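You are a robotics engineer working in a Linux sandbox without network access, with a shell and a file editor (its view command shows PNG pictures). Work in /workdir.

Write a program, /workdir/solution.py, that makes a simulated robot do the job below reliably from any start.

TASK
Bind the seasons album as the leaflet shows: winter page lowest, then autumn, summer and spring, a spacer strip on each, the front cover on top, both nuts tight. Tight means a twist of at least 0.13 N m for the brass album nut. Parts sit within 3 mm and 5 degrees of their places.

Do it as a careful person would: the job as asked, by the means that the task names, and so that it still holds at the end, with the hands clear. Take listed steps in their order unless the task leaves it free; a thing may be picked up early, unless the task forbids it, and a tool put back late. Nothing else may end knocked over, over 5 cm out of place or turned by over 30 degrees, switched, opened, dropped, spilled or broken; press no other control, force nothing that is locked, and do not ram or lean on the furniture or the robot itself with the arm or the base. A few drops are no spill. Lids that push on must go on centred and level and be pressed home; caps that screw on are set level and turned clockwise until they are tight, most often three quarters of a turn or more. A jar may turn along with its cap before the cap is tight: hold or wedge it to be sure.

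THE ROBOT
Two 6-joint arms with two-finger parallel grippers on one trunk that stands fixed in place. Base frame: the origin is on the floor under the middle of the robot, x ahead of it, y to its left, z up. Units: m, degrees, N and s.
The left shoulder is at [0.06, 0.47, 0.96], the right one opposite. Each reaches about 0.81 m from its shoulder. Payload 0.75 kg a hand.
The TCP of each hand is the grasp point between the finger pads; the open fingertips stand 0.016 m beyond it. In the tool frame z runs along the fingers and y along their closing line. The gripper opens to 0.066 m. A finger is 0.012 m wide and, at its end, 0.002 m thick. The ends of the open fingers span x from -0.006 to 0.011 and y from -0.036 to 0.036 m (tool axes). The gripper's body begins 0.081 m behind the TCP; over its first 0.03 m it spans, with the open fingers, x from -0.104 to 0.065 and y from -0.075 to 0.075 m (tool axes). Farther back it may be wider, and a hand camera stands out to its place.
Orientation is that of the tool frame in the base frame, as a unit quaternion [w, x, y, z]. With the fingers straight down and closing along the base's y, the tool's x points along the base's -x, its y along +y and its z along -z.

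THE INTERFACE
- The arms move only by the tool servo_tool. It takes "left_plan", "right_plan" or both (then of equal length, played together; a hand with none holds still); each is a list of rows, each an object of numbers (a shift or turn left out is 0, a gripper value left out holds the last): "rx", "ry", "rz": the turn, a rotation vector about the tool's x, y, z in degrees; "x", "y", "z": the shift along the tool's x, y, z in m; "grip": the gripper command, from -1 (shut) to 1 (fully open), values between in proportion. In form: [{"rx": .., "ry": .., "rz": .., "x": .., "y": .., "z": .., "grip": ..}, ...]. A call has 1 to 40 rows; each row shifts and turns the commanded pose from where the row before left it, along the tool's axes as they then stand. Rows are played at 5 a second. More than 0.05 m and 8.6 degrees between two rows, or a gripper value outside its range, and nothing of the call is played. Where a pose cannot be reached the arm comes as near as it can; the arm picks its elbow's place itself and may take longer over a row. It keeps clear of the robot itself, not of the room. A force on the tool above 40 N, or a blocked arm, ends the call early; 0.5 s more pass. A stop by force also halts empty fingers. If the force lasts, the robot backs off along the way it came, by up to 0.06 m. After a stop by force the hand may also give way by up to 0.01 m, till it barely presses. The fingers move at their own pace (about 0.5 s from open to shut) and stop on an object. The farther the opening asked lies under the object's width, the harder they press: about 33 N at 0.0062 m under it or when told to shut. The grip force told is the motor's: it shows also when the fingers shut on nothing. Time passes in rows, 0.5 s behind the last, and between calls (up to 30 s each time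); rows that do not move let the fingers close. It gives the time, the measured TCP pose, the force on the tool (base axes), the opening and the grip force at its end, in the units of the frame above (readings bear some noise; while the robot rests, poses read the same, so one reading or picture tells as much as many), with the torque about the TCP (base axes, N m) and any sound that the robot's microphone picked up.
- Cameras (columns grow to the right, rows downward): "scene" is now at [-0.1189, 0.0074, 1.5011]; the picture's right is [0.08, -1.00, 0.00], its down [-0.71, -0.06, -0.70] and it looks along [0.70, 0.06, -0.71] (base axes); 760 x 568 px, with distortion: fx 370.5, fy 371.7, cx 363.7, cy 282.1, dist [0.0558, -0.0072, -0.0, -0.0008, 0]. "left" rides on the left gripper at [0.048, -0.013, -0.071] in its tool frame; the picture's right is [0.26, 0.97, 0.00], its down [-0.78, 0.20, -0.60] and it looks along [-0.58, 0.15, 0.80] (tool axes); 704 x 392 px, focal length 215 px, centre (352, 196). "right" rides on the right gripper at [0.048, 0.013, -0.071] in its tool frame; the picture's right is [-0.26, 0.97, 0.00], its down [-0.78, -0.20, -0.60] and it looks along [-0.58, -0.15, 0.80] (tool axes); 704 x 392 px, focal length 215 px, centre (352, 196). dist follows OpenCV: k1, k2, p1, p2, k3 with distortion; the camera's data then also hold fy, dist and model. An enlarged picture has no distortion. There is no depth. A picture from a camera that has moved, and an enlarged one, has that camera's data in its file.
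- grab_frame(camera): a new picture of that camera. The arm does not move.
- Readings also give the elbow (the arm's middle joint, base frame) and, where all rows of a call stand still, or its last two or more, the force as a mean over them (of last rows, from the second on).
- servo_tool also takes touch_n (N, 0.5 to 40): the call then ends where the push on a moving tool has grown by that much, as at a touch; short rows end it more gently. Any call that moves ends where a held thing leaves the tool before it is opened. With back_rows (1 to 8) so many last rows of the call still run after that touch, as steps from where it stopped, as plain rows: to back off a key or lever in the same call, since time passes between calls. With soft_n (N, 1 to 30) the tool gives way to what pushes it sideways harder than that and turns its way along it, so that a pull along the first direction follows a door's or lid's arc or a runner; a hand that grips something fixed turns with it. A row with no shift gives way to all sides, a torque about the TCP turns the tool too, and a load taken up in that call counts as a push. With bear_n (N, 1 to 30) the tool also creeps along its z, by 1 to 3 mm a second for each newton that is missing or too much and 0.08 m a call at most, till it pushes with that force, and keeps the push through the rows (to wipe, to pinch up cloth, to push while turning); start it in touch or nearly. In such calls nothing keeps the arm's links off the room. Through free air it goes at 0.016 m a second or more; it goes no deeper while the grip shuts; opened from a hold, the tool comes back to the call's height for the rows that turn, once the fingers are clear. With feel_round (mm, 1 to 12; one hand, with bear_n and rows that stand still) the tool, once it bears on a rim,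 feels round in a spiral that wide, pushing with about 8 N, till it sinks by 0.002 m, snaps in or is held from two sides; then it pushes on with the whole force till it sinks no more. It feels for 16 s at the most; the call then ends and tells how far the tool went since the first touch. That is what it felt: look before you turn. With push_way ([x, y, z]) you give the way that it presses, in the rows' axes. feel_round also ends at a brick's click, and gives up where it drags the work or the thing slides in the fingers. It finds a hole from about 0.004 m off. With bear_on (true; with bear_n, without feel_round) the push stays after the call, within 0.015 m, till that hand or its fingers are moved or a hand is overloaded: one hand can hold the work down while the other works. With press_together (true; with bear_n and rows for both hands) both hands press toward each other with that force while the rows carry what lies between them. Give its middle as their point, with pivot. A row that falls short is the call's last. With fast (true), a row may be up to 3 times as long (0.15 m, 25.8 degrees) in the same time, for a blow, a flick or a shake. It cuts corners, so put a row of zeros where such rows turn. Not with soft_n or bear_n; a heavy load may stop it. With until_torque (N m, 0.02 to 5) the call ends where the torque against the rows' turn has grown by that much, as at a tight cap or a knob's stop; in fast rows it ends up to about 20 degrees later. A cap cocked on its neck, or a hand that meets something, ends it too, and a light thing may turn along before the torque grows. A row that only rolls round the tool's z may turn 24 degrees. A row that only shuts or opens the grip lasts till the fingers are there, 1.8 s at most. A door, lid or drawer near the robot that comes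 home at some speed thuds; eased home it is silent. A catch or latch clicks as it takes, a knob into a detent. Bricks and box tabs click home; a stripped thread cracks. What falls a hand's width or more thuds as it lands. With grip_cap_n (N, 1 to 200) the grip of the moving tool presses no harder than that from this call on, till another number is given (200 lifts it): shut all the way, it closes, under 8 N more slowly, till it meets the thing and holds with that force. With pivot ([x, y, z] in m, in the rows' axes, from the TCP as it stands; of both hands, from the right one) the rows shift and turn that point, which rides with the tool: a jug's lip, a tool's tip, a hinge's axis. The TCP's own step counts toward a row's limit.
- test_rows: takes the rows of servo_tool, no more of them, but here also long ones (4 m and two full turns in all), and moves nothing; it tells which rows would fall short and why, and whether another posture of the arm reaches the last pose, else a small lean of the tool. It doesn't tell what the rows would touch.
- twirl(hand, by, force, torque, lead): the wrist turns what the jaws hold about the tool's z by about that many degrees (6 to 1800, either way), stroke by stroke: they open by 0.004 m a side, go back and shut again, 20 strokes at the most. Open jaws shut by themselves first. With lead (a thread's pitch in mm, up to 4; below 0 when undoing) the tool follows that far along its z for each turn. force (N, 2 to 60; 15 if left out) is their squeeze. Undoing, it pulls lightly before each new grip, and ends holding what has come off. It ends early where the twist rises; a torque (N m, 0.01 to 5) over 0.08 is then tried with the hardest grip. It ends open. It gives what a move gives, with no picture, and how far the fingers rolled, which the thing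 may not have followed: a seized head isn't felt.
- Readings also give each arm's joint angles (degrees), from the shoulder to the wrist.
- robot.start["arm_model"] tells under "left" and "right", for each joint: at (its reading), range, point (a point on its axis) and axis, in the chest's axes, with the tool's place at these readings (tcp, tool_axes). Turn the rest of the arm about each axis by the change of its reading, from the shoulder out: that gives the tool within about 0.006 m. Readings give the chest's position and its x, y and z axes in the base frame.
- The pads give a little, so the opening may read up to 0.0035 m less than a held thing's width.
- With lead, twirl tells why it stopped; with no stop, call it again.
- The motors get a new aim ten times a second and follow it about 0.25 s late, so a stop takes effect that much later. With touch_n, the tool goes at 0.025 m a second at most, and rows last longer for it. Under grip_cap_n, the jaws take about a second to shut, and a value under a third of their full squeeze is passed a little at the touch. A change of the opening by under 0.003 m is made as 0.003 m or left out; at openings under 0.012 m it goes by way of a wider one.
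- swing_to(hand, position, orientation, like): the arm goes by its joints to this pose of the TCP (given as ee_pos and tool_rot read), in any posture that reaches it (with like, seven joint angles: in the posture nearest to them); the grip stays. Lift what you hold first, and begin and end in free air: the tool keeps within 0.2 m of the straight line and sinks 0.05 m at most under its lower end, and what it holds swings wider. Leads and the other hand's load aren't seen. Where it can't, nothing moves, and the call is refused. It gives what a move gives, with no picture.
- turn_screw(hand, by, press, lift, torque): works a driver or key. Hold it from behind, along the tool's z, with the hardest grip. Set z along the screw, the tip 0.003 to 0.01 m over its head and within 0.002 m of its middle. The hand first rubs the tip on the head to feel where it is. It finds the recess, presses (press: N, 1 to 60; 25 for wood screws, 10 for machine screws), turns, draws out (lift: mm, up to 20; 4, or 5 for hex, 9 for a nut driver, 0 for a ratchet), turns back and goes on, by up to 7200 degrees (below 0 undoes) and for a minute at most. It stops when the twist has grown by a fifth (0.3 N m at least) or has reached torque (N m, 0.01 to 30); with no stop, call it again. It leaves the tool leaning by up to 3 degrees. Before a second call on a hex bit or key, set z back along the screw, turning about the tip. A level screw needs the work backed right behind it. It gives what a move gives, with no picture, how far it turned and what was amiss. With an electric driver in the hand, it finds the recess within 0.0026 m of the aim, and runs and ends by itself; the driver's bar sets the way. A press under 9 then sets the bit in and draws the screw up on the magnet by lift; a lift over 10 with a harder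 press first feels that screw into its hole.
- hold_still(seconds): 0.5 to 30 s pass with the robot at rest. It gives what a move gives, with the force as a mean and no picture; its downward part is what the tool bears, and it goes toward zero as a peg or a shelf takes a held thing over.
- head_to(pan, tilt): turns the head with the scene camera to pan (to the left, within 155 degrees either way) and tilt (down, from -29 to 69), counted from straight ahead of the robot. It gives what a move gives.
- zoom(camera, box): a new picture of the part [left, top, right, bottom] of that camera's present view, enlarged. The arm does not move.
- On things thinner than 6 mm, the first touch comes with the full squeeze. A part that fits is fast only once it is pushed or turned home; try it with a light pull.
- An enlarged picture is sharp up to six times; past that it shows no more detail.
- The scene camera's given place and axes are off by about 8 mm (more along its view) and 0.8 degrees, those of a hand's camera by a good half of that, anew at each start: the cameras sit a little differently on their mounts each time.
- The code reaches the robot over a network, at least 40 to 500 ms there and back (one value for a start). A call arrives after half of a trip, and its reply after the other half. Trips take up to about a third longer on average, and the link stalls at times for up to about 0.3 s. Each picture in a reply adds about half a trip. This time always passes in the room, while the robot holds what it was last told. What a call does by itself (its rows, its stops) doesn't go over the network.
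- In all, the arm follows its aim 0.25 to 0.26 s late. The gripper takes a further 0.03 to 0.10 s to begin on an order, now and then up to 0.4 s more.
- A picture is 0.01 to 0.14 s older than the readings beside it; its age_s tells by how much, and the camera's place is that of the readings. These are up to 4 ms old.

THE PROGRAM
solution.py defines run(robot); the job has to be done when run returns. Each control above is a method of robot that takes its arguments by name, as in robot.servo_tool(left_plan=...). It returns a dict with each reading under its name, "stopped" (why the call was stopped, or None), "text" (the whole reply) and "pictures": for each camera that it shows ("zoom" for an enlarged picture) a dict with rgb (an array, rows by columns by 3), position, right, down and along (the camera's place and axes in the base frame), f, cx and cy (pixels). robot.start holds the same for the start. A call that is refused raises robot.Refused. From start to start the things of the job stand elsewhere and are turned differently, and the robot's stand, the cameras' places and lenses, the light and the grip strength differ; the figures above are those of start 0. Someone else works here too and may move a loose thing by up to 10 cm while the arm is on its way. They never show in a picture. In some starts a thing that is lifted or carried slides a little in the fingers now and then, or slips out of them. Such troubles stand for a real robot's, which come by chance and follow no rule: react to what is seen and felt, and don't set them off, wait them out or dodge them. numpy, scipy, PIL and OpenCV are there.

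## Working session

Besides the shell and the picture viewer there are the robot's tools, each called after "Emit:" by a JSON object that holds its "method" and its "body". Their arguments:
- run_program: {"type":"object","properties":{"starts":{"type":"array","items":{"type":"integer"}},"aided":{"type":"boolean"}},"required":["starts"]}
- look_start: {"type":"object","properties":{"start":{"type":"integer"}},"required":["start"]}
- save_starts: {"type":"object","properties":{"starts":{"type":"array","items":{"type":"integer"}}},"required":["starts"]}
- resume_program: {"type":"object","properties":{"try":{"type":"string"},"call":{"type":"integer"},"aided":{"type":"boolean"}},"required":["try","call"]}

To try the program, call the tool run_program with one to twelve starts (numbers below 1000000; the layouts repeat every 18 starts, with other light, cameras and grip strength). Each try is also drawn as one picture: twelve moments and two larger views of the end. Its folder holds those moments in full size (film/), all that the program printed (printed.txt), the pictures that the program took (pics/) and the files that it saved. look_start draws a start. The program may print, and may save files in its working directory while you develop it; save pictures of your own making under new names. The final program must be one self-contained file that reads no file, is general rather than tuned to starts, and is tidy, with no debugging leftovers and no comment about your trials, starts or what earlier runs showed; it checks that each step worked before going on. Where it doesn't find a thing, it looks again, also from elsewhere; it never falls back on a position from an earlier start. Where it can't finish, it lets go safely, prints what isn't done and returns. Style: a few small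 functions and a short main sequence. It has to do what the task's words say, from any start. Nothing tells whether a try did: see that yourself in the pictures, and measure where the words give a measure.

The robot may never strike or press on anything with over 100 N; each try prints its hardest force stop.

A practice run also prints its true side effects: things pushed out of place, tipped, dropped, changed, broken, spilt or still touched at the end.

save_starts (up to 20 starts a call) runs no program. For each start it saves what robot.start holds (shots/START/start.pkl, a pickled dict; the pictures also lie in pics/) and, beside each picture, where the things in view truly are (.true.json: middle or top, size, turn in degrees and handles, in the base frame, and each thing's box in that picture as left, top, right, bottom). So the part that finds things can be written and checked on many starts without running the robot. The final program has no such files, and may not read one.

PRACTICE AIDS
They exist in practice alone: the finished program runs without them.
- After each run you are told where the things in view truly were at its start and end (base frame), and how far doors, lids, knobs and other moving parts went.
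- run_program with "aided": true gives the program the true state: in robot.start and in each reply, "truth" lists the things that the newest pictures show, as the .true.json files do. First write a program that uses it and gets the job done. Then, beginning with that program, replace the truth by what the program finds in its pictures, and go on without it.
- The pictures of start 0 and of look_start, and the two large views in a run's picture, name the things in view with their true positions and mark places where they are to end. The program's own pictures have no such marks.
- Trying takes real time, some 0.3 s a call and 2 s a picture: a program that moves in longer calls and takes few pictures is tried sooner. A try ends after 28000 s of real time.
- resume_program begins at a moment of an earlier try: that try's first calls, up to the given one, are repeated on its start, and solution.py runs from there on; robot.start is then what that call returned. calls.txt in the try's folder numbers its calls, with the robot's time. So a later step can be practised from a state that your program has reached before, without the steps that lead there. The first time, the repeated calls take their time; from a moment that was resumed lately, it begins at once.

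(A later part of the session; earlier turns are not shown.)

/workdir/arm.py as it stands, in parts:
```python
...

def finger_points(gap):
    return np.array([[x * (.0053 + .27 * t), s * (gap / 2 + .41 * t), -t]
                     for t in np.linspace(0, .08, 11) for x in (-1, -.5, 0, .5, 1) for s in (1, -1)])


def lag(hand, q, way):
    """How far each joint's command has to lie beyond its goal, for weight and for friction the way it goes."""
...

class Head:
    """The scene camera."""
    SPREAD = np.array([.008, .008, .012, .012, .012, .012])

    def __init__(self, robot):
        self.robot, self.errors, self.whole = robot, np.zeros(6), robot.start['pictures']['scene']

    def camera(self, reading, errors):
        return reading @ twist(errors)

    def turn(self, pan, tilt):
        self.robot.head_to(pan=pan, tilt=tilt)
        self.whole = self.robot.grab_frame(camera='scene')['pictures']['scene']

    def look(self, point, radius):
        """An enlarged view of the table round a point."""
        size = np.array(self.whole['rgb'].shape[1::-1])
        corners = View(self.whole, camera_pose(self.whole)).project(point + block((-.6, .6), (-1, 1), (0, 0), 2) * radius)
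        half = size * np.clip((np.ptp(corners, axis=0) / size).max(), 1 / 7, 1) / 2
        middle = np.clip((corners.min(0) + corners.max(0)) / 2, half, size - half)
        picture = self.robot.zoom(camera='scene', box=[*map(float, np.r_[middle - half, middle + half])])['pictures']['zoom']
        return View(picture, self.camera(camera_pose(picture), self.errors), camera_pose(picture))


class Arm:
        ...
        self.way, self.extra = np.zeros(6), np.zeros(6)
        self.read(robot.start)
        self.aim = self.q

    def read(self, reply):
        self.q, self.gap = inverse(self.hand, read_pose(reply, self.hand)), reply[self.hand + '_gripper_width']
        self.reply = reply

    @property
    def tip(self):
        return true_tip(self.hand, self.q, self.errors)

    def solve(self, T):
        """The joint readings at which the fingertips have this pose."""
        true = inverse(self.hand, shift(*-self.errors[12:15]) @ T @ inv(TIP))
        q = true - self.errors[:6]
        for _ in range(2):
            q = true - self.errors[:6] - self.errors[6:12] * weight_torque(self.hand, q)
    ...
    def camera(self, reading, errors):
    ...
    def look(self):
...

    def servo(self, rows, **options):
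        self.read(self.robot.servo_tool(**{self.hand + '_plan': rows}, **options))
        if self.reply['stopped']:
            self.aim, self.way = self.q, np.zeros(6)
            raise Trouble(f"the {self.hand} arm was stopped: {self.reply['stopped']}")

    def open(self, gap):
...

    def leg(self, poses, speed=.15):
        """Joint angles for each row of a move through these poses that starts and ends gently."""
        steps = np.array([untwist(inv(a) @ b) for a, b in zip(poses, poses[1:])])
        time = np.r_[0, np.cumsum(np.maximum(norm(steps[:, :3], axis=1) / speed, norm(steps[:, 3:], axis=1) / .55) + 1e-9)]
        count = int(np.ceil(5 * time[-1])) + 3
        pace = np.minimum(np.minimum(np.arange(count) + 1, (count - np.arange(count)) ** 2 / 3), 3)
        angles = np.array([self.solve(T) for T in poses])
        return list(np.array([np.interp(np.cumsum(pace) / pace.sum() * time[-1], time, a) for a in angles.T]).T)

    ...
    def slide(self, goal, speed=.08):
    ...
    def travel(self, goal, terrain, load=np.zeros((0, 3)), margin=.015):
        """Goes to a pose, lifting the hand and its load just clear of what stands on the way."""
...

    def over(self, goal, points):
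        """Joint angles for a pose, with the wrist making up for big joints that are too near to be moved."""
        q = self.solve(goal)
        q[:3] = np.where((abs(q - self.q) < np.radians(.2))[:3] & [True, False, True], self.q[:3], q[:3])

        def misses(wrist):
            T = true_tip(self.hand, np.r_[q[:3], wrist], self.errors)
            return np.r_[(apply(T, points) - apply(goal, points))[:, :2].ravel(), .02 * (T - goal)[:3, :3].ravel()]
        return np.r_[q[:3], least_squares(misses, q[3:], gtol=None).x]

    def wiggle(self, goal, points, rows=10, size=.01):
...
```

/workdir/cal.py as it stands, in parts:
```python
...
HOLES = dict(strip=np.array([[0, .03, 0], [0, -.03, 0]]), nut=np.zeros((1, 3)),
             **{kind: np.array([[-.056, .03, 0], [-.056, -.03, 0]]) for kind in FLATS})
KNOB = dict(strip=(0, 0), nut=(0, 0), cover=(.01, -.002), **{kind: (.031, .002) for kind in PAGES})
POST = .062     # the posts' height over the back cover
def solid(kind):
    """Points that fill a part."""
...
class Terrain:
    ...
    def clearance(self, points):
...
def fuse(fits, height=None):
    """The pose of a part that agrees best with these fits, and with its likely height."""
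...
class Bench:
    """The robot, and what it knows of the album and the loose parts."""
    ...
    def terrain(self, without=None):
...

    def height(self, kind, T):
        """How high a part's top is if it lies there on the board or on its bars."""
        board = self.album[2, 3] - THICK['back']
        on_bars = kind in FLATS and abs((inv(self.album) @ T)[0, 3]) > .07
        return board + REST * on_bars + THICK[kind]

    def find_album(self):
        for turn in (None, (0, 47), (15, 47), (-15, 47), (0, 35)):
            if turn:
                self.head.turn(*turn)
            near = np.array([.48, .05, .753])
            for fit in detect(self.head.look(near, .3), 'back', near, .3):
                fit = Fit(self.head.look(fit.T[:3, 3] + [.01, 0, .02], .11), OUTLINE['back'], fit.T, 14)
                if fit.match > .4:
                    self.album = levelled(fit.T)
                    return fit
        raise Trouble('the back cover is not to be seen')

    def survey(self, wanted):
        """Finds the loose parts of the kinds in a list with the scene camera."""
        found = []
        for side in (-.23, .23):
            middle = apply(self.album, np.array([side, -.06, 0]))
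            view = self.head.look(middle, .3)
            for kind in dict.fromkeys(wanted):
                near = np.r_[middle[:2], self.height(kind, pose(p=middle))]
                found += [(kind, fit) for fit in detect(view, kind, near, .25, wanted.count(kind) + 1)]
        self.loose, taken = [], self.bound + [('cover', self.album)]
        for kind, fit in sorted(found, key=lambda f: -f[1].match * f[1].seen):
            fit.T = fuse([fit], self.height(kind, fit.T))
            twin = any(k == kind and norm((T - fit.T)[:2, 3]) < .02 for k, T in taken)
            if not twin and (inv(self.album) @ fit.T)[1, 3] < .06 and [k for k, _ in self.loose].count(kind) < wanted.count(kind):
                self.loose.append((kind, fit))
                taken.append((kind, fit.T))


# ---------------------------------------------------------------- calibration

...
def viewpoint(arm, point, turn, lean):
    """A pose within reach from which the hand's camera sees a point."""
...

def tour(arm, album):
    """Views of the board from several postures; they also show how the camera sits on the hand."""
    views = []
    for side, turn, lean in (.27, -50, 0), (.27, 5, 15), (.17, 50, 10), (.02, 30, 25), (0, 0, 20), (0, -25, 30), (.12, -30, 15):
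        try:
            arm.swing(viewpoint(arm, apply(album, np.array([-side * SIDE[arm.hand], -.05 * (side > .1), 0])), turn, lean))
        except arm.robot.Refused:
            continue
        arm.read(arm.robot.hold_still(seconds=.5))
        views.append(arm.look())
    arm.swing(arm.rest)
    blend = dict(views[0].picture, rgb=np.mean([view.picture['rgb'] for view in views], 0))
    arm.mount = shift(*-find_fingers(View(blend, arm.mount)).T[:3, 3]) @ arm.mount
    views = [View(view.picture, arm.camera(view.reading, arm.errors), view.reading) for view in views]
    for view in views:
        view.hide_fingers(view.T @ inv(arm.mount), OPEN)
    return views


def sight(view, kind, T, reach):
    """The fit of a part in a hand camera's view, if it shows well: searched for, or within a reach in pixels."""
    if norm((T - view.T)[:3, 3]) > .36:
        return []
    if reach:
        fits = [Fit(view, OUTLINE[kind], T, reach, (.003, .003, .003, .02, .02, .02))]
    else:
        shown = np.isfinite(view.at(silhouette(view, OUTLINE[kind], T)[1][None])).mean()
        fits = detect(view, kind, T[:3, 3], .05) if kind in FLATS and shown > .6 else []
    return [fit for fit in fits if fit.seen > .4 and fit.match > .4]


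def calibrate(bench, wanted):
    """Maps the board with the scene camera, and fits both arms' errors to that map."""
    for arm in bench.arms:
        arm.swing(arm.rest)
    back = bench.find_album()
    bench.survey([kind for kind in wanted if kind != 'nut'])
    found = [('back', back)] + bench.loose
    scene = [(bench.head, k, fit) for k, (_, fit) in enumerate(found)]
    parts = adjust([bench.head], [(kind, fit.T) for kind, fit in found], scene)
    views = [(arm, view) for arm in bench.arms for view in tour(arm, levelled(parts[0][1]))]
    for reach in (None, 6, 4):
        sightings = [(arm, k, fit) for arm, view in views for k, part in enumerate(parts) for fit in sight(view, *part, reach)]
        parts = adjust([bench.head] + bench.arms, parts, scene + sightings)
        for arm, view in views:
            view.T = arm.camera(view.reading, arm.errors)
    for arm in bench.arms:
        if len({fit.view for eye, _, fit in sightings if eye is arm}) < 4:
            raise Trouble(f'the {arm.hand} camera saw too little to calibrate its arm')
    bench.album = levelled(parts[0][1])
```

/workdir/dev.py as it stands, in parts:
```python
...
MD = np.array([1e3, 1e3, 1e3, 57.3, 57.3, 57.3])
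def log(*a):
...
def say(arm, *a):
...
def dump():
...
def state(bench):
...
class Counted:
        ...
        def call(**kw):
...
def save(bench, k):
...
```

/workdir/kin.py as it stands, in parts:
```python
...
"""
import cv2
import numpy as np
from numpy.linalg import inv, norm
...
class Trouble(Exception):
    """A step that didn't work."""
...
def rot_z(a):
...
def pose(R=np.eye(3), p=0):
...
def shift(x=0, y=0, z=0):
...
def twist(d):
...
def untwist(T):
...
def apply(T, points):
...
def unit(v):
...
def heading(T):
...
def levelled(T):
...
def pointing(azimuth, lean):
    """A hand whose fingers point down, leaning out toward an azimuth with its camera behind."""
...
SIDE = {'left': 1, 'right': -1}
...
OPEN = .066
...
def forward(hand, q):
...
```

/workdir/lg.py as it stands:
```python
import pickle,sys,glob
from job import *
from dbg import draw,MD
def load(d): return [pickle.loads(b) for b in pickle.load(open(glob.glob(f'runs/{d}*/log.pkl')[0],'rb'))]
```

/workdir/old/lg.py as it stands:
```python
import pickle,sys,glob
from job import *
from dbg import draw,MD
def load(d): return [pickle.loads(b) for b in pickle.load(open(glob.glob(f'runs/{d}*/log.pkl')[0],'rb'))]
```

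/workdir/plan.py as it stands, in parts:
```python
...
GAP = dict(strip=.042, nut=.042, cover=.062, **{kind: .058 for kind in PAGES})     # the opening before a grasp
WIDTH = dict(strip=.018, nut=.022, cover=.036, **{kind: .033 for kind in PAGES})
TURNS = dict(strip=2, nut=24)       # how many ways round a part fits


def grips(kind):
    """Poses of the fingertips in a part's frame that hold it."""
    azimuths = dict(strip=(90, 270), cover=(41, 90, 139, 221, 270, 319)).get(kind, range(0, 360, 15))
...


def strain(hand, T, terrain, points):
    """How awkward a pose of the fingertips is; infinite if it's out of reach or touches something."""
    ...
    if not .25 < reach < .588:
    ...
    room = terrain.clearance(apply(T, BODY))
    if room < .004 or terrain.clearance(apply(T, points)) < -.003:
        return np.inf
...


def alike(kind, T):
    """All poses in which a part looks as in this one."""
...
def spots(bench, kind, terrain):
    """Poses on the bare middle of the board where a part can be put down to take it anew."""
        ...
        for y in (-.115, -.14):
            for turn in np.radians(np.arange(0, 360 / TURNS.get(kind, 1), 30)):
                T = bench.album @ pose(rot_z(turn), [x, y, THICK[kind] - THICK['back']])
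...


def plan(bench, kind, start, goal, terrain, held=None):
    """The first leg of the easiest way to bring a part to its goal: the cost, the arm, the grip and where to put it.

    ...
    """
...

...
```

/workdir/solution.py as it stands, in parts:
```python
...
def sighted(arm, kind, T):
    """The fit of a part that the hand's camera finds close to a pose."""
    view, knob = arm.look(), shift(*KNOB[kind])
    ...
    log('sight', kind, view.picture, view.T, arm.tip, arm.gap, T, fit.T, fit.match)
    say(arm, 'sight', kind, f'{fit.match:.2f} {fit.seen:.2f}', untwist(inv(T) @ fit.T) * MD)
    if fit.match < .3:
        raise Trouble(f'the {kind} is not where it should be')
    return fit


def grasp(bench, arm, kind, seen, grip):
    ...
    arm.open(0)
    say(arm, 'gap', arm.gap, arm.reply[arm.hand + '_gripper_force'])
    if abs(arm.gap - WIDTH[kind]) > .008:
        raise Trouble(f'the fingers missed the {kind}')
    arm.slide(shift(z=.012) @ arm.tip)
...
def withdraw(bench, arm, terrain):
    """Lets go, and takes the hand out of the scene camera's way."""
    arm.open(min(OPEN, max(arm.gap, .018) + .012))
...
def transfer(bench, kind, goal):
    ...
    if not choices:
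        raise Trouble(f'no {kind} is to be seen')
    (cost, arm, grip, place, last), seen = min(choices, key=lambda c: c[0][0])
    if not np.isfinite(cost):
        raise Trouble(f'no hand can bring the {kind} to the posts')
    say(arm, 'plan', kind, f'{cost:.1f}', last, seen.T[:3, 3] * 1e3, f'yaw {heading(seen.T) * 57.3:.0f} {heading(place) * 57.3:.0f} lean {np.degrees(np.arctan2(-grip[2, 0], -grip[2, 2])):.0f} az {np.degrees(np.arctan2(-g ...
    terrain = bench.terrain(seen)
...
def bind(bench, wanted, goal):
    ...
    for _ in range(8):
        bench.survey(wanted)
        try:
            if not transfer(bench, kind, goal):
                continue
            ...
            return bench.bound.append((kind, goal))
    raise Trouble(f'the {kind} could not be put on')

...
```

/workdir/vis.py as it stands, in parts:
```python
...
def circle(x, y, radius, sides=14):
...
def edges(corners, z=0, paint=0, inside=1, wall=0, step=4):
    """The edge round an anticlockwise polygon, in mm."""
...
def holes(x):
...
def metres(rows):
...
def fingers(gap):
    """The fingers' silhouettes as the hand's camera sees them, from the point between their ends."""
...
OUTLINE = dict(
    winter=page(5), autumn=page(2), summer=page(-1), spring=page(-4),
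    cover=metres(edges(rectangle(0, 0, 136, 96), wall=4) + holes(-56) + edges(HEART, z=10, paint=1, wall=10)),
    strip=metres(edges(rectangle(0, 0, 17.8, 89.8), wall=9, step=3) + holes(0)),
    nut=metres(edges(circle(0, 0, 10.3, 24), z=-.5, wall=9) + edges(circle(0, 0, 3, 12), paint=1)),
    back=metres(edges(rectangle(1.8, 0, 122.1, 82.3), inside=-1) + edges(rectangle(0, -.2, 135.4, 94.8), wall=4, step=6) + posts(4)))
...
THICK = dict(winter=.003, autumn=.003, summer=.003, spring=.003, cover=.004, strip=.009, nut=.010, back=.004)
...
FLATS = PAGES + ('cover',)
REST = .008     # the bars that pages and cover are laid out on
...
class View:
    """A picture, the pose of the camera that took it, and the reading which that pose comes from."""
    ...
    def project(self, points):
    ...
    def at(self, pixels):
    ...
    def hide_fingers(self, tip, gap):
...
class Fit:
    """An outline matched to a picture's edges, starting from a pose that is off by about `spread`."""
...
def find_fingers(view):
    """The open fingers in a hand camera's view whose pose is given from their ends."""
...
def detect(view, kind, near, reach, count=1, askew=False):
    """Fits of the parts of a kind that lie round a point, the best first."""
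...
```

```bash
cd /workdir && cat > n2.py <<'EOF'
from lg import *
import vis
held,goal,_=pickle.load(open('runs/018_start10/held.pkl','rb'))
S=[e for e in load('017') if e[0]=='sight'][1:]
Z=[e for e in load('018') if e[0]=='zoom']
for r,z,w,h in (10.3,-.5,9,3),(10.1,-.5,9,3),(10.0,-.3,9.2,3),(9.8,0,9.5,3),(9.8,0,10,3):
    O=metres(edges(circle(0,0,r,24),z=z,wall=w)+edges(circle(0,0,h,12),paint=1))
    print(r,z,w)
    out=[]
    e=S[0];v=View(e[2],e[3]);v.hide_fingers(e[4],e[5]);f=Fit(v,O,e[6],10,(.003,.003,.002,.04,.04,.05));out.append(((f.T-e[6])[:3,3]*1e3).round(1))
    for pic,VT,tip,gap in [(e[2],e[3],e[4],e[5]) for e in S[1:]]+[(e[2],e[3],e[4],e[5]) for e in Z]+[(e[1],e[3],e[4],e[5]) for e in Z[:2]]:
        v=View(pic,VT);v.hide_fingers(tip,gap);f=Fit(v,O,tip@held,10,(.003,.003,.002,.04,.04,.05))
        out.append(((f.T-tip@held)[:3,3]*1e3).round(1))
    print(*out,round(f.match,2))
EOF
OMP_NUM_THREADS=1 python3 n2.py
```

```text
10.3 -0.5 9
[-0.6  1.3 -0.1] [-1.7  2.2 -1.4] [ 2.   1.4 -1.2] [ 1.1  0.9 -0.5] [ 1.4  1.  -0.6] [ 1.5  1.1 -0.8] [ 1.4  1.  -0.6] [0.2 0.3 0.3] [ 0.5  0.9 -0.1] 0.38
10.1 -0.5 9
[-0.6  0.6  0.9] [-1.4  1.7 -0.9] [ 1.4  1.  -0.6] [ 0.7  0.7 -0.1] [ 0.9  0.8 -0.2] [ 1.   0.8 -0.3] [ 0.8  0.7 -0.1] [-0.8 -0.1  1.1] [ 1.7  1.5 -1.3] 0.36
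10.0 -0.3 9.2
[-0.5  0.4  1.2] [-1.3  1.5 -0.8] [ 1.2  1.  -0.5] [ 0.6  0.7 -0. ] [ 0.7  0.7 -0.1] [ 0.8  0.8 -0.3] [0.6 0.6 0.1] [-0.4  0.1  0.8] [ 1.4  1.4 -1. ] 0.35
9.8 0 9.5
[-0.5 -0.   1.7] [-1.   1.1 -0.5] [ 0.8  0.8 -0.2] [0.3 0.5 0.2] [0.4 0.5 0.2] [0.4 0.6 0.1] [0.2 0.4 0.5] [-0.1  0.3  0.5] [ 0.7  1.  -0.3] 0.32
9.8 0 10
[-0.6  0.5  1.1] [-1.6  2.  -1.3] [ 1.7  1.2 -0.9] [ 1.4  1.  -0.7] [ 1.5  1.  -0.7] [ 1.3  1.  -0.6] [ 1.1  0.8 -0.3] [ 1.3  0.8 -0.7] [ 0.4  0.8 -0. ] 0.33
```

```bash
cd /workdir && sed -i 's/circle(0, 0, 10.3, 24), z=-.5, wall=9/circle(0, 0, 10.1, 24), z=-.5, wall=9/' vis.py && python3 - <<'EOF'
s=open('arm.py').read()
a=s.index("    def servo(self"); b=s.index("    def leg(self")
s=s[:a]+'''    def call(self, control, **arguments):
        """Uses one of the robot's controls, and keeps track of the arm."""
        try:
            self.read(control(**arguments))
            fault = self.reply['stopped']
        except self.robot.Refused as refusal:
            fault = refusal
        if fault:
            self.aim, self.way = self.q, np.zeros(6)
            raise Trouble(f'the {self.hand} arm was stopped ({fault})')

    def open(self, gap, **options):
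        self.call(self.robot.servo_tool, **{self.hand + '_plan': [{'grip': 2 * gap / OPEN - 1}]}, **options)

    def rows_to(self, aim):
        """The rows that take the command to these joint angles."""
        def step(a, b):
            d = untwist(inv(forward(self.hand, a)) @ forward(self.hand, b))
            return np.r_[d[:3], np.degrees(d[3:])]
        whole = step(self.aim, aim)
        aims = np.linspace(self.aim, aim, 2 + int(max(norm(whole[:3]) / .045, norm(whole[3:]) / 8.3)))
        self.aim = aim
        return [dict(zip(('x', 'y', 'z', 'rx', 'ry', 'rz'), step(a, b).tolist())) for a, b in zip(aims, aims[1:])]

    def play(self, path, shake=0, learn=.3):
        """Runs through joint angles, a row each, making up for sag and friction, and learns from what it misses by."""
        rows, peak = [], self.q
        for k, q in enumerate(path):
            gone = q - peak
            moves = (gone * self.way > 0) | (abs(gone) > np.radians(.12))
            self.way, peak = np.where(moves, np.sign(gone), self.way), np.where(moves, q, peak)
            if shake:
                self.way[SHAKEN], peak[SHAKEN] = 0, q[SHAKEN]
            fade = min(1, (len(path) - 1 - k) / 4) * (shake > 0)
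            rows += self.rows_to(peak + lag(self.hand, q, self.way) + self.extra + fade * tremor(q, k, shake))
        for k in range(0, len(rows), 40):
            self.call(self.robot.servo_tool, **{self.hand + '_plan': rows[k:k + 40]})
        log('play', self.hand, np.array(path), self.aim, self.q, self.way, shake, self.extra)
        self.extra = np.clip(self.extra + learn * (peak - self.q), -.01, .01)

'''+s[b:]
s=s.replace("norm(steps[:, 3:], axis=1) / .55)","norm(steps[:, 3:], axis=1) / .65)")
a=s.index("    def over(self"); b=s.index("    @property\n    def rest")
s=s[:a]+'''    def wiggle(self, goal, shake, rows=13, learn=0):
        """Makes a short move while shaking, so that neither the joints nor a held part stick."""
        pace = np.minimum(np.arange(1, rows + 1) / max(rows - 4, 1), 1)
        self.play(self.q + np.outer(pace, self.solve(goal) - self.q), shake, learn)

    def settle(self, goal, tolerance, shake=1, tries=4):
        """Moves till the fingertips are at a pose, as well as sticking joints allow."""
        for _ in range(tries):
            self.wiggle(goal, shake, 8, .4)
            say(self, 'settle', (self.tip - goal)[:3, 3] * 1e3)
            if norm((self.tip - goal)[:3, 3] * [1, 1, .6]) < tolerance:
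                return

    def swing(self, T):
        """Goes to a pose in free air by the robot's own way, which also fixes where the command stands."""
        before, self.aim = self.q, self.solve(T)
        T = forward(self.hand, self.aim)
        self.call(self.robot.swing_to, hand=self.hand, position=T[:3, 3].tolist(),
                  orientation=np.roll(Rotation.from_matrix(T[:3, :3]).as_quat(), 1).tolist())
        self.way = np.sign(self.q - before)

'''+s[b:]
s=s.replace('''class Head:''','''def tremor(q, row, size):
    """Quick swings that free the SHAKEN joints; those of the base and the elbow go with `size`."""
    c, s = np.cos(1.3 * row), np.sin(1.3 * row)
    return np.array([.009 * size * np.sin(1.7 * row), 0, -.008 * size * s,
                     .01 * c / np.sin(q[4]), .01 * s, -.01 * c / np.tan(q[4])])


class Head:''')
s=s.replace("\n\n\ndef finger_points","\nSHAKEN = [0, 2, 3, 4, 5]    # the shoulder's friction is too great to be shaken free\n\n\ndef finger_points")
open('arm.py','w').write(s)

s=open('cal.py').read()
a=s.index("    def height(self"); b=s.index("    def find_album")
s=s[:a]+'''    def height(self, kind, T):
        """How high a part's top is if it lies there on the board or on its bars."""
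        board = self.album[2, 3] - THICK['back']
        on_bars = kind in FLATS and abs((inv(self.album) @ T)[0, 3]) > .07
        return board + REST * on_bars + THICK[kind]

    def on_album(self, T):
        return (abs((inv(self.album) @ T)[:2, 3]) < [.068, .048]).all()

    def laid(self, kind, fit):
        """The pose of a part if it lies level on the album or else on the board."""
        stack = max([T[2, 3] for k, T in self.bound if k in FLATS], default=self.album[2, 3])
        T = fuse([fit], stack + THICK[kind])
        return T if self.on_album(T) else fuse([fit], self.height(kind, fit.T))

    def look_at_album(self):
        return self.head.look(apply(self.album, np.array([0, 0, .03])), .1)

'''+s[b:]
a=s.index("    def survey(self"); b=s.index("# ---------------------------------------------------------------- calibration")
s=s[:a]+'''    def search(self, views, wanted):
        """Picks the loose parts of the kinds in a list out of views (view, side); the first kind may lie askew."""
        found = []
        for view, side in views:
            for kind in dict.fromkeys(wanted):
                near = self.album @ shift(side, -.06)
                search = view, kind, np.r_[near[:2, 3], self.height(kind, near)], .25, wanted.count(kind) + 1
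                for fit in detect(*search):
                    fit.T = self.laid(kind, fit)
                    found.append((fit.match * fit.seen, kind, fit))
                if kind == wanted[0] != 'nut':
                    found += [(fit.match * fit.seen - .08, kind, fit) for fit in detect(*search, askew=True)]
        self.loose, taken = [], self.bound + [('cover', self.album)]
        for _, kind, fit in sorted(found, key=lambda f: -f[0]):
            eye = fit.view.T[:3, 3]
            ray = unit(fit.T[:3, 3] - eye)
            twin = any(k == kind and norm(np.cross(T[:3, 3] - eye, ray)) < .015 for k, T in taken)
            on_leaflet = (inv(self.album) @ fit.T)[1, 3] > .06
            if not twin and not on_leaflet and len(self.all(kind)) < wanted.count(kind):
                self.loose.append((kind, fit))
                taken.append((kind, fit.T))

    def all(self, kind):
        return [fit for k, fit in self.loose if k == kind]

    def survey(self, wanted):
        """Finds the loose parts with the scene camera, and with the hands' if the first kind doesn't show."""
        views = [(self.head.look(apply(self.album, np.array([side, -.06, 0])), .3), side) for side in (-.23, .23)]
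        self.search(views, wanted)
        if not self.all(wanted[0]):
            views += [(view, -.2 * SIDE[arm.hand]) for arm in self.arms for view in tour(arm, self.album)]
            self.search(views, wanted)


'''+s[b:]
a=s.index("def tour("); b=s.index("def sight(")
s=s[:a]+'''def tour(arm, album):
    """Views of the arm's side of the board from several postures."""
    views = []
    arm.open(OPEN)
    for side, turn, lean in (.27, -50, 0), (.27, 5, 15), (.17, 50, 10), (.02, 30, 25), (0, 0, 20), (0, -25, 30), (.12, -30, 15):
        with suppress(Trouble):
            arm.swing(viewpoint(arm, apply(album, np.array([-side * SIDE[arm.hand], -.05 * (side > .1), 0])), turn, lean))
            arm.call(arm.robot.hold_still, seconds=.5)
            views.append(arm.look())
    arm.swing(arm.rest)
    return views


def remount(arm, views):
    """Finds how the camera sits on the hand by the fingers in its views, and gives these views anew."""
    blend = dict(views[0].picture, rgb=np.mean([view.picture['rgb'] for view in views], 0))
    arm.mount = shift(*-find_fingers(View(blend, arm.mount)).T[:3, 3]) @ arm.mount
    views = [View(view.picture, arm.camera(view.reading, arm.errors), view.reading) for view in views]
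    for view in views:
        view.hide_fingers(view.T @ inv(arm.mount), OPEN)
    return views


'''+s[b:]
s=s.replace("for view in tour(arm, levelled(parts[0][1]))]","for view in remount(arm, tour(arm, levelled(parts[0][1])))]")
s=s.replace("""    bench.survey([kind for kind in wanted if kind != 'nut'])
    found = [('back', back)] + bench.loose
""","""    bench.survey(wanted)
    found = [('back', back)] + [(kind, fit) for kind, fit in bench.loose if kind != 'nut']
""")
open('cal.py','w').write(s+'\n')
k=open('kin.py').read()
k=k.replace("import cv2\n","from contextlib import suppress\n\nimport cv2\n",1)
open('kin.py','w').write(k)

s=open('plan.py').read()
a=s.index("def grips("); b=s.index("def strain(")
s=s[:a]+'''def grip_at(kind, azimuth, lean):
    """The pose of the fingertips in a part's frame that holds it as low as they can go."""
    floor = .001 - (0 if kind in FLATS else THICK[kind])
    tilt = .0055 * np.sin(lean) * np.array([np.cos(azimuth), np.sin(azimuth), np.sign(lean)])
    return pose(pointing(azimuth, lean), np.r_[KNOB[kind], floor] + tilt)


def grips(kind):
    azimuths = dict(strip=(90, 270), cover=(41, 90, 139, 221, 270, 319)).get(kind, range(0, 360, 15))
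    return [grip_at(kind, azimuth, lean) for azimuth in np.radians(azimuths) for lean in LEANS]


'''+s[b:]
s=s.replace("TURNS = dict(strip=2, nut=24)       # how many ways round a part fits\n","TURNS = dict(strip=2, nut=24)       # how many ways round a part fits\nLEANS = np.radians([-28, -14, 0, 10, 20, 28, 35, 41, 46, 50])\n")
s=s.replace("def strain(hand, T, terrain, points):","def strain(hand, T, terrain, fingertips):").replace("terrain.clearance(apply(T, points)) < -.003","terrain.clearance(apply(T, fingertips)) < -.003")
s=s.replace("np.arange(0, 360 / TURNS.get(kind, 1), 30)","np.arange(0, 360, 30)")
a=s.index("def plan(")
s=s[:a]+'''def hole_offsets(kind, T, goal):
    return apply(T, HOLES[kind]) - apply(goal, HOLES[kind])


def entry(bench, kind, goal):
    """How high over its goal a part meets the posts' ends."""
    return bench.album[2, 3] + POST + THICK[kind] - goal[2, 3]


def on_posts(bench, kind, T, goal):
    offsets = hole_offsets(kind, T, goal)
    return norm(offsets[:, :2], axis=1).max() < .006 and offsets[:, 2].max() < entry(bench, kind, goal) - .002


def plan(bench, kind, start, goal, terrain):
    """The first leg of the easiest way to bring a part to its goal: its cost, arm, grip, end, and if it is the last."""
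    hands = [(arm, grip) for arm in bench.arms for grip in grips(kind)]
    fingertips = finger_points(GAP[kind])

    def costs(T):
        return np.array([strain(arm.hand, T @ grip, terrain, fingertips) for arm, grip in hands])

    # A page pivots about the fingers' closing line, the more easily the farther that line passes from its holes.
    pivoting = np.array([3 * grip[1, 1] ** 2 * (kind in FLATS) for _, grip in hands])
    threaded = [T for T in alike(kind, goal) if on_posts(bench, kind, start, T)]
    first, places = costs(start), threaded or alike(kind, goal)
    table, onward = np.array([2 * costs(T) + pivoting for T in places]), np.zeros(len(places))
    relays = spots(bench, kind, terrain) if (first + table).min() > 9 and not threaded else []
    if relays:
        more = np.array([costs(T) for T in relays])
        table, onward = np.vstack([table, more]), np.r_[onward, np.full(len(relays), np.inf)]
        for _ in range(3):
            onward[len(places):] = 4 + (more + (table + onward[:, None]).min(0)).min(1)
    total = first + table + onward[:, None]
    k, g = np.unravel_index(total.argmin(), total.shape)
    return total[k, g], *hands[g], (places + relays)[k], k < len(places)


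def plan_stroke(bench, seat, terrain):
    """The arm, and the poses 5 degrees apart, for the longest easy clockwise stroke round a nut."""
    choices = []
    for arm in bench.arms:
        for lean in abs(LEANS):
            poses = [shift(*seat[:3, 3]) @ shift(z=.003) @ grip_at('nut', azimuth, lean)
                     for azimuth in np.radians(np.arange(180, -180, -5))]
            costs = np.array([strain(arm.hand, T, terrain, finger_points(GAP['nut'])) for T in poses])
            choices += [(costs[k:k + n].mean() + .3 * costs[k:k + n].max() + 50 / n, arm, poses[k:k + n])
                        for n in range(7, 36, 2) for k in range(len(poses) - n)]
    cost, arm, poses = min(choices, key=lambda choice: choice[0])
    if not np.isfinite(cost):
        raise Trouble('no hand can turn the nut')
    return arm, poses


'''
open('plan.py','w').write(s)
EOF
cat > job.py <<'EOF'
from plan import *
# ---------------------------------------------------------------- the steps

ORDER = ['winter', 'strip', 'autumn', 'strip', 'summer', 'strip', 'spring', 'strip', 'cover', 'nut', 'nut']
TOPS = np.cumsum([THICK[kind] for kind in ORDER[:-1]])
SEATS = ([shift(-.056 * (kind == 'strip'), 0, z) for kind, z in zip(ORDER[:-2], TOPS)]      # in the album's frame
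         + [shift(*hole[:2], TOPS[-1]) for hole in HOLES['cover']])
THREAD, PITCH = .006, .001      # a nut slides on till it is this high over its seat, and sinks by this much a turn
TIGHT = .13                     # N m
NUT_GRIP = 26                   # N; the fingers slip round a tight nut before its thread comes to harm


def sighted(arm, kind, T):
    """The fit of a part that the hand's camera finds close to a pose."""
    view, knob = arm.look(), shift(*KNOB[kind])

    def fit_from(nudge):
        return Fit(view, OUTLINE[kind], T @ knob @ twist(nudge) @ inv(knob), 10, (.003, .003, .002, .04, .04, .05))
    fit = fit_from(np.zeros(6))
    if fit.match < .5:
        others = [fit_from(n * nudge) for nudge in np.diag([.006] * 3 + [.12] * 3) for n in (-2, -1, 1, 2)]
        fit = max([fit] + [other for other in others if other.match > fit.match + .08], key=lambda fit: fit.match)
    log('sight', kind, view.picture, view.T, arm.tip, arm.gap, T, fit.T, fit.match)
    say(arm, 'sight', kind, f'{fit.match:.2f} {fit.seen:.2f}', untwist(inv(T) @ fit.T) * MD)
    if fit.match < .3:
        raise Trouble(f'the {kind} is not where it should be')
    return fit


def shut_on(arm, kind, **options):
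    arm.open(0, **options)
    say(arm, 'gap', arm.gap, arm.reply[arm.hand + '_gripper_force'])
    if abs(arm.gap - WIDTH[kind]) > .008:
        raise Trouble(f'the fingers missed the {kind}')


def grasp(bench, arm, kind, seen, grip):
    """Looks at a part from close by and shuts the fingers on it; gives its pose."""
    arm.open(GAP[kind])
    arm.travel(shift(z=.05) @ seen.T @ grip, bench.terrain())
    fits = [seen, sighted(arm, kind, seen.T)]
    T = fuse(fits)
    if abs(T[2, 3] - bench.height(kind, T)) < .003 and (kind == 'nut' or T[2, 2] > .9995):
        T = fuse(fits, bench.height(kind, T))
    say(arm, 'located', untwist(inv(seen.T) @ T) * MD, T[2, 3] * 1e3)
    arm.slide(shift(z=.014) @ T @ grip)
    arm.settle(shift(z=.014) @ T @ grip, .002, tries=2)
    arm.slide(T @ grip)
    arm.settle(T @ grip, .0013, .6)
    shut_on(arm, kind)
    return T


class Load:
    """A part in the fingers."""

    def __init__(self, bench, arm, kind, T, terrain):
        self.bench, self.arm, self.kind, self.terrain = bench, arm, kind, terrain
        self.held = inv(arm.tip) @ T

    @property
    def T(self):
        return self.arm.tip @ self.held

    def hand(self, place, height=0):
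        """The pose of the fingertips that holds the part at a height over a place."""
        return shift(z=height) @ place @ inv(self.held)

    def strain(self, place):
        return strain(self.arm.hand, self.hand(place, .004), self.terrain, finger_points(self.arm.gap))

    def measure(self):
        """Sees how the part sits in the fingers by now."""
        fit = sighted(self.arm, self.kind, self.T)
        ray = unit((fit.T - fit.view.T)[:3, 3]) * (self.kind == 'nut')      # a nut is too small to tell its distance
        self.held = inv(self.arm.tip) @ shift(*ray * (ray @ (self.T - fit.T)[:3, 3])) @ fit.T

    def carry(self, place, height):
        self.arm.travel(self.hand(place, height), self.terrain, apply(self.held, solid(self.kind)), .012)

    def put_down(self, place):
        self.carry(place, .014)
        with suppress(Trouble):
            self.measure()
        self.arm.slide(self.hand(place, -.0015), .04)
        say(self.arm, 'put', untwist(inv(place) @ self.T) * MD)

    def lower(self, place, height, shake):
        """Shakes the part down toward a height over its place; gives the height at which its higher hole ends."""
        self.arm.wiggle(self.hand(place, height), shake)
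        self.measure()
        say(self.arm, 'stage', f'{height * 1e3:.0f}', hole_offsets(self.kind, self.T, place).ravel() * 1e3)
        return hole_offsets(self.kind, self.T, place)[:, 2].max()

    def find_posts(self, goal):
        """Tries places in a widening spiral round the goal till the posts enter the holes; gives that place."""
        top = entry(self.bench, self.kind, goal)
        self.carry(goal, top + .014)
        self.measure()
        for k in range(8):
            place = shift(*.0011 * np.sqrt(k) * rot_z(2.4 * k)[:, 0]) @ goal
            if not np.isfinite(self.strain(shift(z=top) @ place)):
                break
            self.arm.slide(self.hand(place, top + .006))
            self.arm.settle(self.hand(place, top + .005), .001, tries=3)
            if self.lower(place, top - .005, 1) < top - .002:
                return place
        raise Trouble(f'the {self.kind} did not go over the posts')

    def thread(self, goal):
        """Lowers the part along the posts in short stages, levelling it anew after each, till it goes no farther."""
        place = goal if on_posts(self.bench, self.kind, self.T, goal) else self.find_posts(goal)
        height, stalls = hole_offsets(self.kind, self.T, place)[:, 2].max(), 0
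        step, patience = (.008, 4) if self.kind in FLATS else (.013, 1)     # strips and nuts slide on by themselves
        while height > .001 and stalls < patience and self.kind != 'nut':
            before, height = height, self.lower(place, max(height - step, -.002), .55)
            stalls += (before - height < .0015) * (4 if height < .003 else 1)


def withdraw(bench, arm):
    """Lets go, and takes the hand out of the scene camera's way."""
    for _ in range(3):
        with suppress(Trouble):
            arm.open(min(OPEN, max(arm.gap, .018) + .012))
            arm.slide(shift(z=.025) @ arm.tip)
            arm.travel(arm.rest, bench.terrain(), margin=.03)
            return arm.swing(arm.rest)


def transfer(bench, kind, goal):
    """Moves a loose part one leg toward its goal, beginning with one that has fallen on the album."""
    fits = [fit for fit in bench.all(kind) if bench.on_album(fit.T)] or bench.all(kind)
    if not fits:
        raise Trouble(f'no {kind} is to be seen')
    plans = [(plan(bench, kind, fit.T, goal, bench.terrain(fit)), fit) for fit in fits]
    (cost, arm, grip, place, last), seen = min(plans, key=lambda choice: choice[0][0])
    if not np.isfinite(cost):
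        raise Trouble(f'no hand can bring the {kind} to the posts')
    say(arm, 'plan', kind, f'{cost:.1f} {seen.match:.2f}', last, seen.T[:3, 3] * 1e3, f'yaw {heading(seen.T) * 57.3:.0f} {heading(place) * 57.3:.0f} lean {np.degrees(np.arctan2(-grip[2, 0], -grip[2, 2])):.0f} az {np.degrees(np.arctan2(-grip[0, 1], grip[1, 1])):.0f}')
    load = None
    try:
        load = Load(bench, arm, kind, grasp(bench, arm, kind, seen, grip), bench.terrain(seen))
        (load.thread if last else load.put_down)(place)
    except Trouble:
        if load and not on_posts(bench, kind, load.T, place):
            with suppress(Trouble):
                shut_on(arm, kind)
                load.put_down(min([seen.T] + spots(bench, kind, load.terrain), key=load.strain))
        raise
    finally:
        withdraw(bench, arm)


def seated(bench, kind, goal, before):
    """Whether a part has come to lie at its goal since an earlier view; if so, follows any drift of the album."""
    view = bench.look_at_album()
    fit = Fit(view, OUTLINE[kind], goal, 10, (.003, .003, .0002, .003, .003, .03))
    face = apply(goal, solid(kind) * [.7, .7, 0])[None]
    change = np.median(norm(view.at(view.project(face)) - before.at(before.project(face)), axis=2))
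    off = (fit.T - goal)[:3, 3] * [1, 1, 0]
    say(bench.arms[0], 'seated', kind, f'{fit.match:.2f} {change:.0f}', untwist(inv(goal) @ fit.T) * MD)
    if fit.match < .3 or change < 6 or norm(hole_offsets(kind, fit.T, goal), axis=1).max() > .003:
        return False
    bench.album = shift(*unit(off) * max(0, norm(off) - .0012)) @ bench.album
    return True


def bind(bench, wanted, seat):
    """Brings the first of the wanted parts to its seat, trying anew as things go wrong."""
    kind, goal, before = wanted[0], bench.album @ seat, bench.look_at_album()
    for _ in range(10):
        bench.survey(wanted)
        try:
            transfer(bench, kind, goal)
        except Trouble as trouble:
            print(f'Once more, as {trouble}.')
            say(bench.arms[0], 'TROUBLE', trouble)
        if seated(bench, kind, goal, before):
            return
    raise Trouble(f'the {kind} could not be put on')


def stroke(arm, poses):
    """Turns the nut through these poses and goes back open; gives the twist read at the end, friction included."""
    shut_on(arm, 'nut', grip_cap_n=NUT_GRIP)
    arm.play(arm.leg(poses), learn=0)
    axis = arm.tip[:3, 2]
    reading = axis @ arm.reply[arm.hand + '_ft_torque'] / axis[2]
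    say(arm, 'stroke', f'{reading:.2f}', (arm.tip - poses[-1])[:3, 3] * 1e3, arm.reply[arm.hand + '_wrist_force'], truth(arm))
    arm.open(GAP['nut'] - .006)
    arm.play(arm.leg(poses[::-1]))
    say(arm, 'back', (arm.tip - poses[0])[:3, 3] * 1e3)
    return reading


def tighten(bench, seat, before):
    """Turns a nut down its thread, and on till the twist has grown enough over that of the free strokes."""
    twists, turns = [], 0
    for _ in range(3):
        goal = bench.album @ seat
        arm, poses = plan_stroke(bench, goal, bench.terrain())
        say(arm, 'plan stroke', 5 * len(poses) - 5, f'lean {np.degrees(np.arccos(-poses[0][2, 2])):.0f}')
        poses = [shift(z=z) @ T for z, T in zip(np.linspace(.001, 0, len(poses)), poses)]
        least, gained = max(turns + 1, THREAD / PITCH + 1.25), 0
        try:
            arm.open(GAP['nut'])
            arm.travel(shift(z=.03) @ poses[0], bench.terrain())
            arm.settle(shift(z=.02) @ poses[0], .0015, tries=3)
            arm.slide(poses[0])
            while turns < least or (gained < TIGHT + .01 and turns < least + 2):
                twists.append(stroke(arm, poses))
                turns += (len(poses) - 1) / 72
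                gained = np.median(twists[-3:]) - np.median(twists[:len(twists) * 2 // 3 + 1])
        except Trouble as trouble:
            print(f'Once more, as {trouble}.')
            say(bench.arms[0], 'TROUBLE', trouble)
        withdraw(bench, arm)
        say(arm, 'gained', gained, turns)
        if seated(bench, 'nut', goal, before) and gained >= TIGHT and turns >= least:
            return print(f'The nut is tight at {gained:.2f} N m.')
    raise Trouble('the nut could not be made tight')


def run(robot):
    robot = Counted(robot)
    bench = Bench(robot)
    try:
        calibrate(bench, ORDER)
        log('state', state(bench))
        for k, (kind, seat) in enumerate(zip(ORDER, SEATS)):
            save(bench, k)
            if kind == 'nut':
                before = bench.look_at_album()
                bind(bench, ORDER[k:], shift(z=THREAD) @ seat)
                tighten(bench, seat, before)
            else:
                bind(bench, ORDER[k:], seat)
            bench.bound.append((kind, bench.album @ seat))
        save(bench, 11)
    except Trouble as trouble:
        print(f"Not finished, as {trouble}. Still to do: {', '.join(ORDER[len(bench.bound):])}.")
    finally:
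        dump()
EOF
cat >> dev.py <<'EOF'
def truth(arm):
    if not arm.robot.start.get('truth') and not globals().get('AIDED'): return ''
    t = arm.robot.grab_frame(camera=arm.hand).get('truth')
    t = t['things'] if isinstance(t, dict) else t
    return [(x['centre'], x.get('yaw'), x.get('tilt')) for x in (t or []) if 'nut' in x['name'] and x['centre'][2] > .79]
EOF
./mk.sh kin.py dev.py vis.py arm.py cal.py plan.py job.py; cat p1.py
```

```text
1162 solution.py
import pickle,json,glob,time,sys
from plan import *
np.set_printoptions(precision=3,suppress=True,linewidth=200)
class R: pass
K={'winter page':'winter','autumn page':'autumn','summer page':'summer','spring page':'spring','album front cover':'cover','spacer strip':'strip','brass album nut':'nut'}
ORDER=['winter','strip','autumn','strip','summer','strip','spring','strip','cover','nut','nut']
def seats(album):
    z,out,n=0,[],0
    for kind in ORDER:
        if kind=='nut': out.append(album@shift(-.056,.03*(1-2*n),z+.01));n+=1;continue
        z+=THICK[kind];out.append(album@shift(-.056*(kind=='strip'),0,z))
    return out
for s in map(int,sys.argv[1:]):
    r=R();r.start=pickle.load(open(f'shots/{s}/start.pkl','rb'));b=Bench(r)
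    tr=json.load(open(glob.glob(f'shots/{s}/pics/*scene*.true.json')[0]))['things']
    c=[t for t in tr if t['name']=='album back cover'][0]['centre'];b.album=pose(rot_z(-np.pi/2),[c[0],c[1],.753])
    loose=[]
    for t in tr:
        if t['name'] in K:
            k=K[t['name']];f=R();f.T=pose(rot_z(np.radians(t['yaw'])),[*t['centre'][:2],.749+THICK[k]+REST*(k in FLATS)]);b.loose.append((k,f))
    t0=time.time();out=[]
    for kind,goal in zip(ORDER,seats(b.album)):
        c=[f for k,f in b.loose if k==kind]
        if not c: out.append(kind+' missing');b.bound.append((kind,goal));continue
        f=c[-1];o=kind[:3]+':'
        for n in range(4):
            cost,arm,grip,place,final=plan(b,kind,f.T,goal,b.terrain(f))
            if not np.isfinite(cost): o+=' FAIL';break
            A,B=f.T@grip,place@grip;az=lambda T:np.degrees(np.arctan2(T[1,1],T[0,1]))-90
            o+=f' {arm.hand[0].upper()}{np.degrees(np.arctan2(grip[2,0],-grip[2,2]))*-1:.0f}({(az(A)+180)%360-180:.0f}>{(az(B)+180)%360-180:.0f})'+(f'c{cost:.0f}' if n==0 else '');f.T=place
            if final: break
        out.append(o);b.loose=[l for l in b.loose if l[1] is not f];b.bound.append((kind,goal))
    print(s,b.album[:2,3],f'{time.time()-t0:.0f}s',' | '.join(out))
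```

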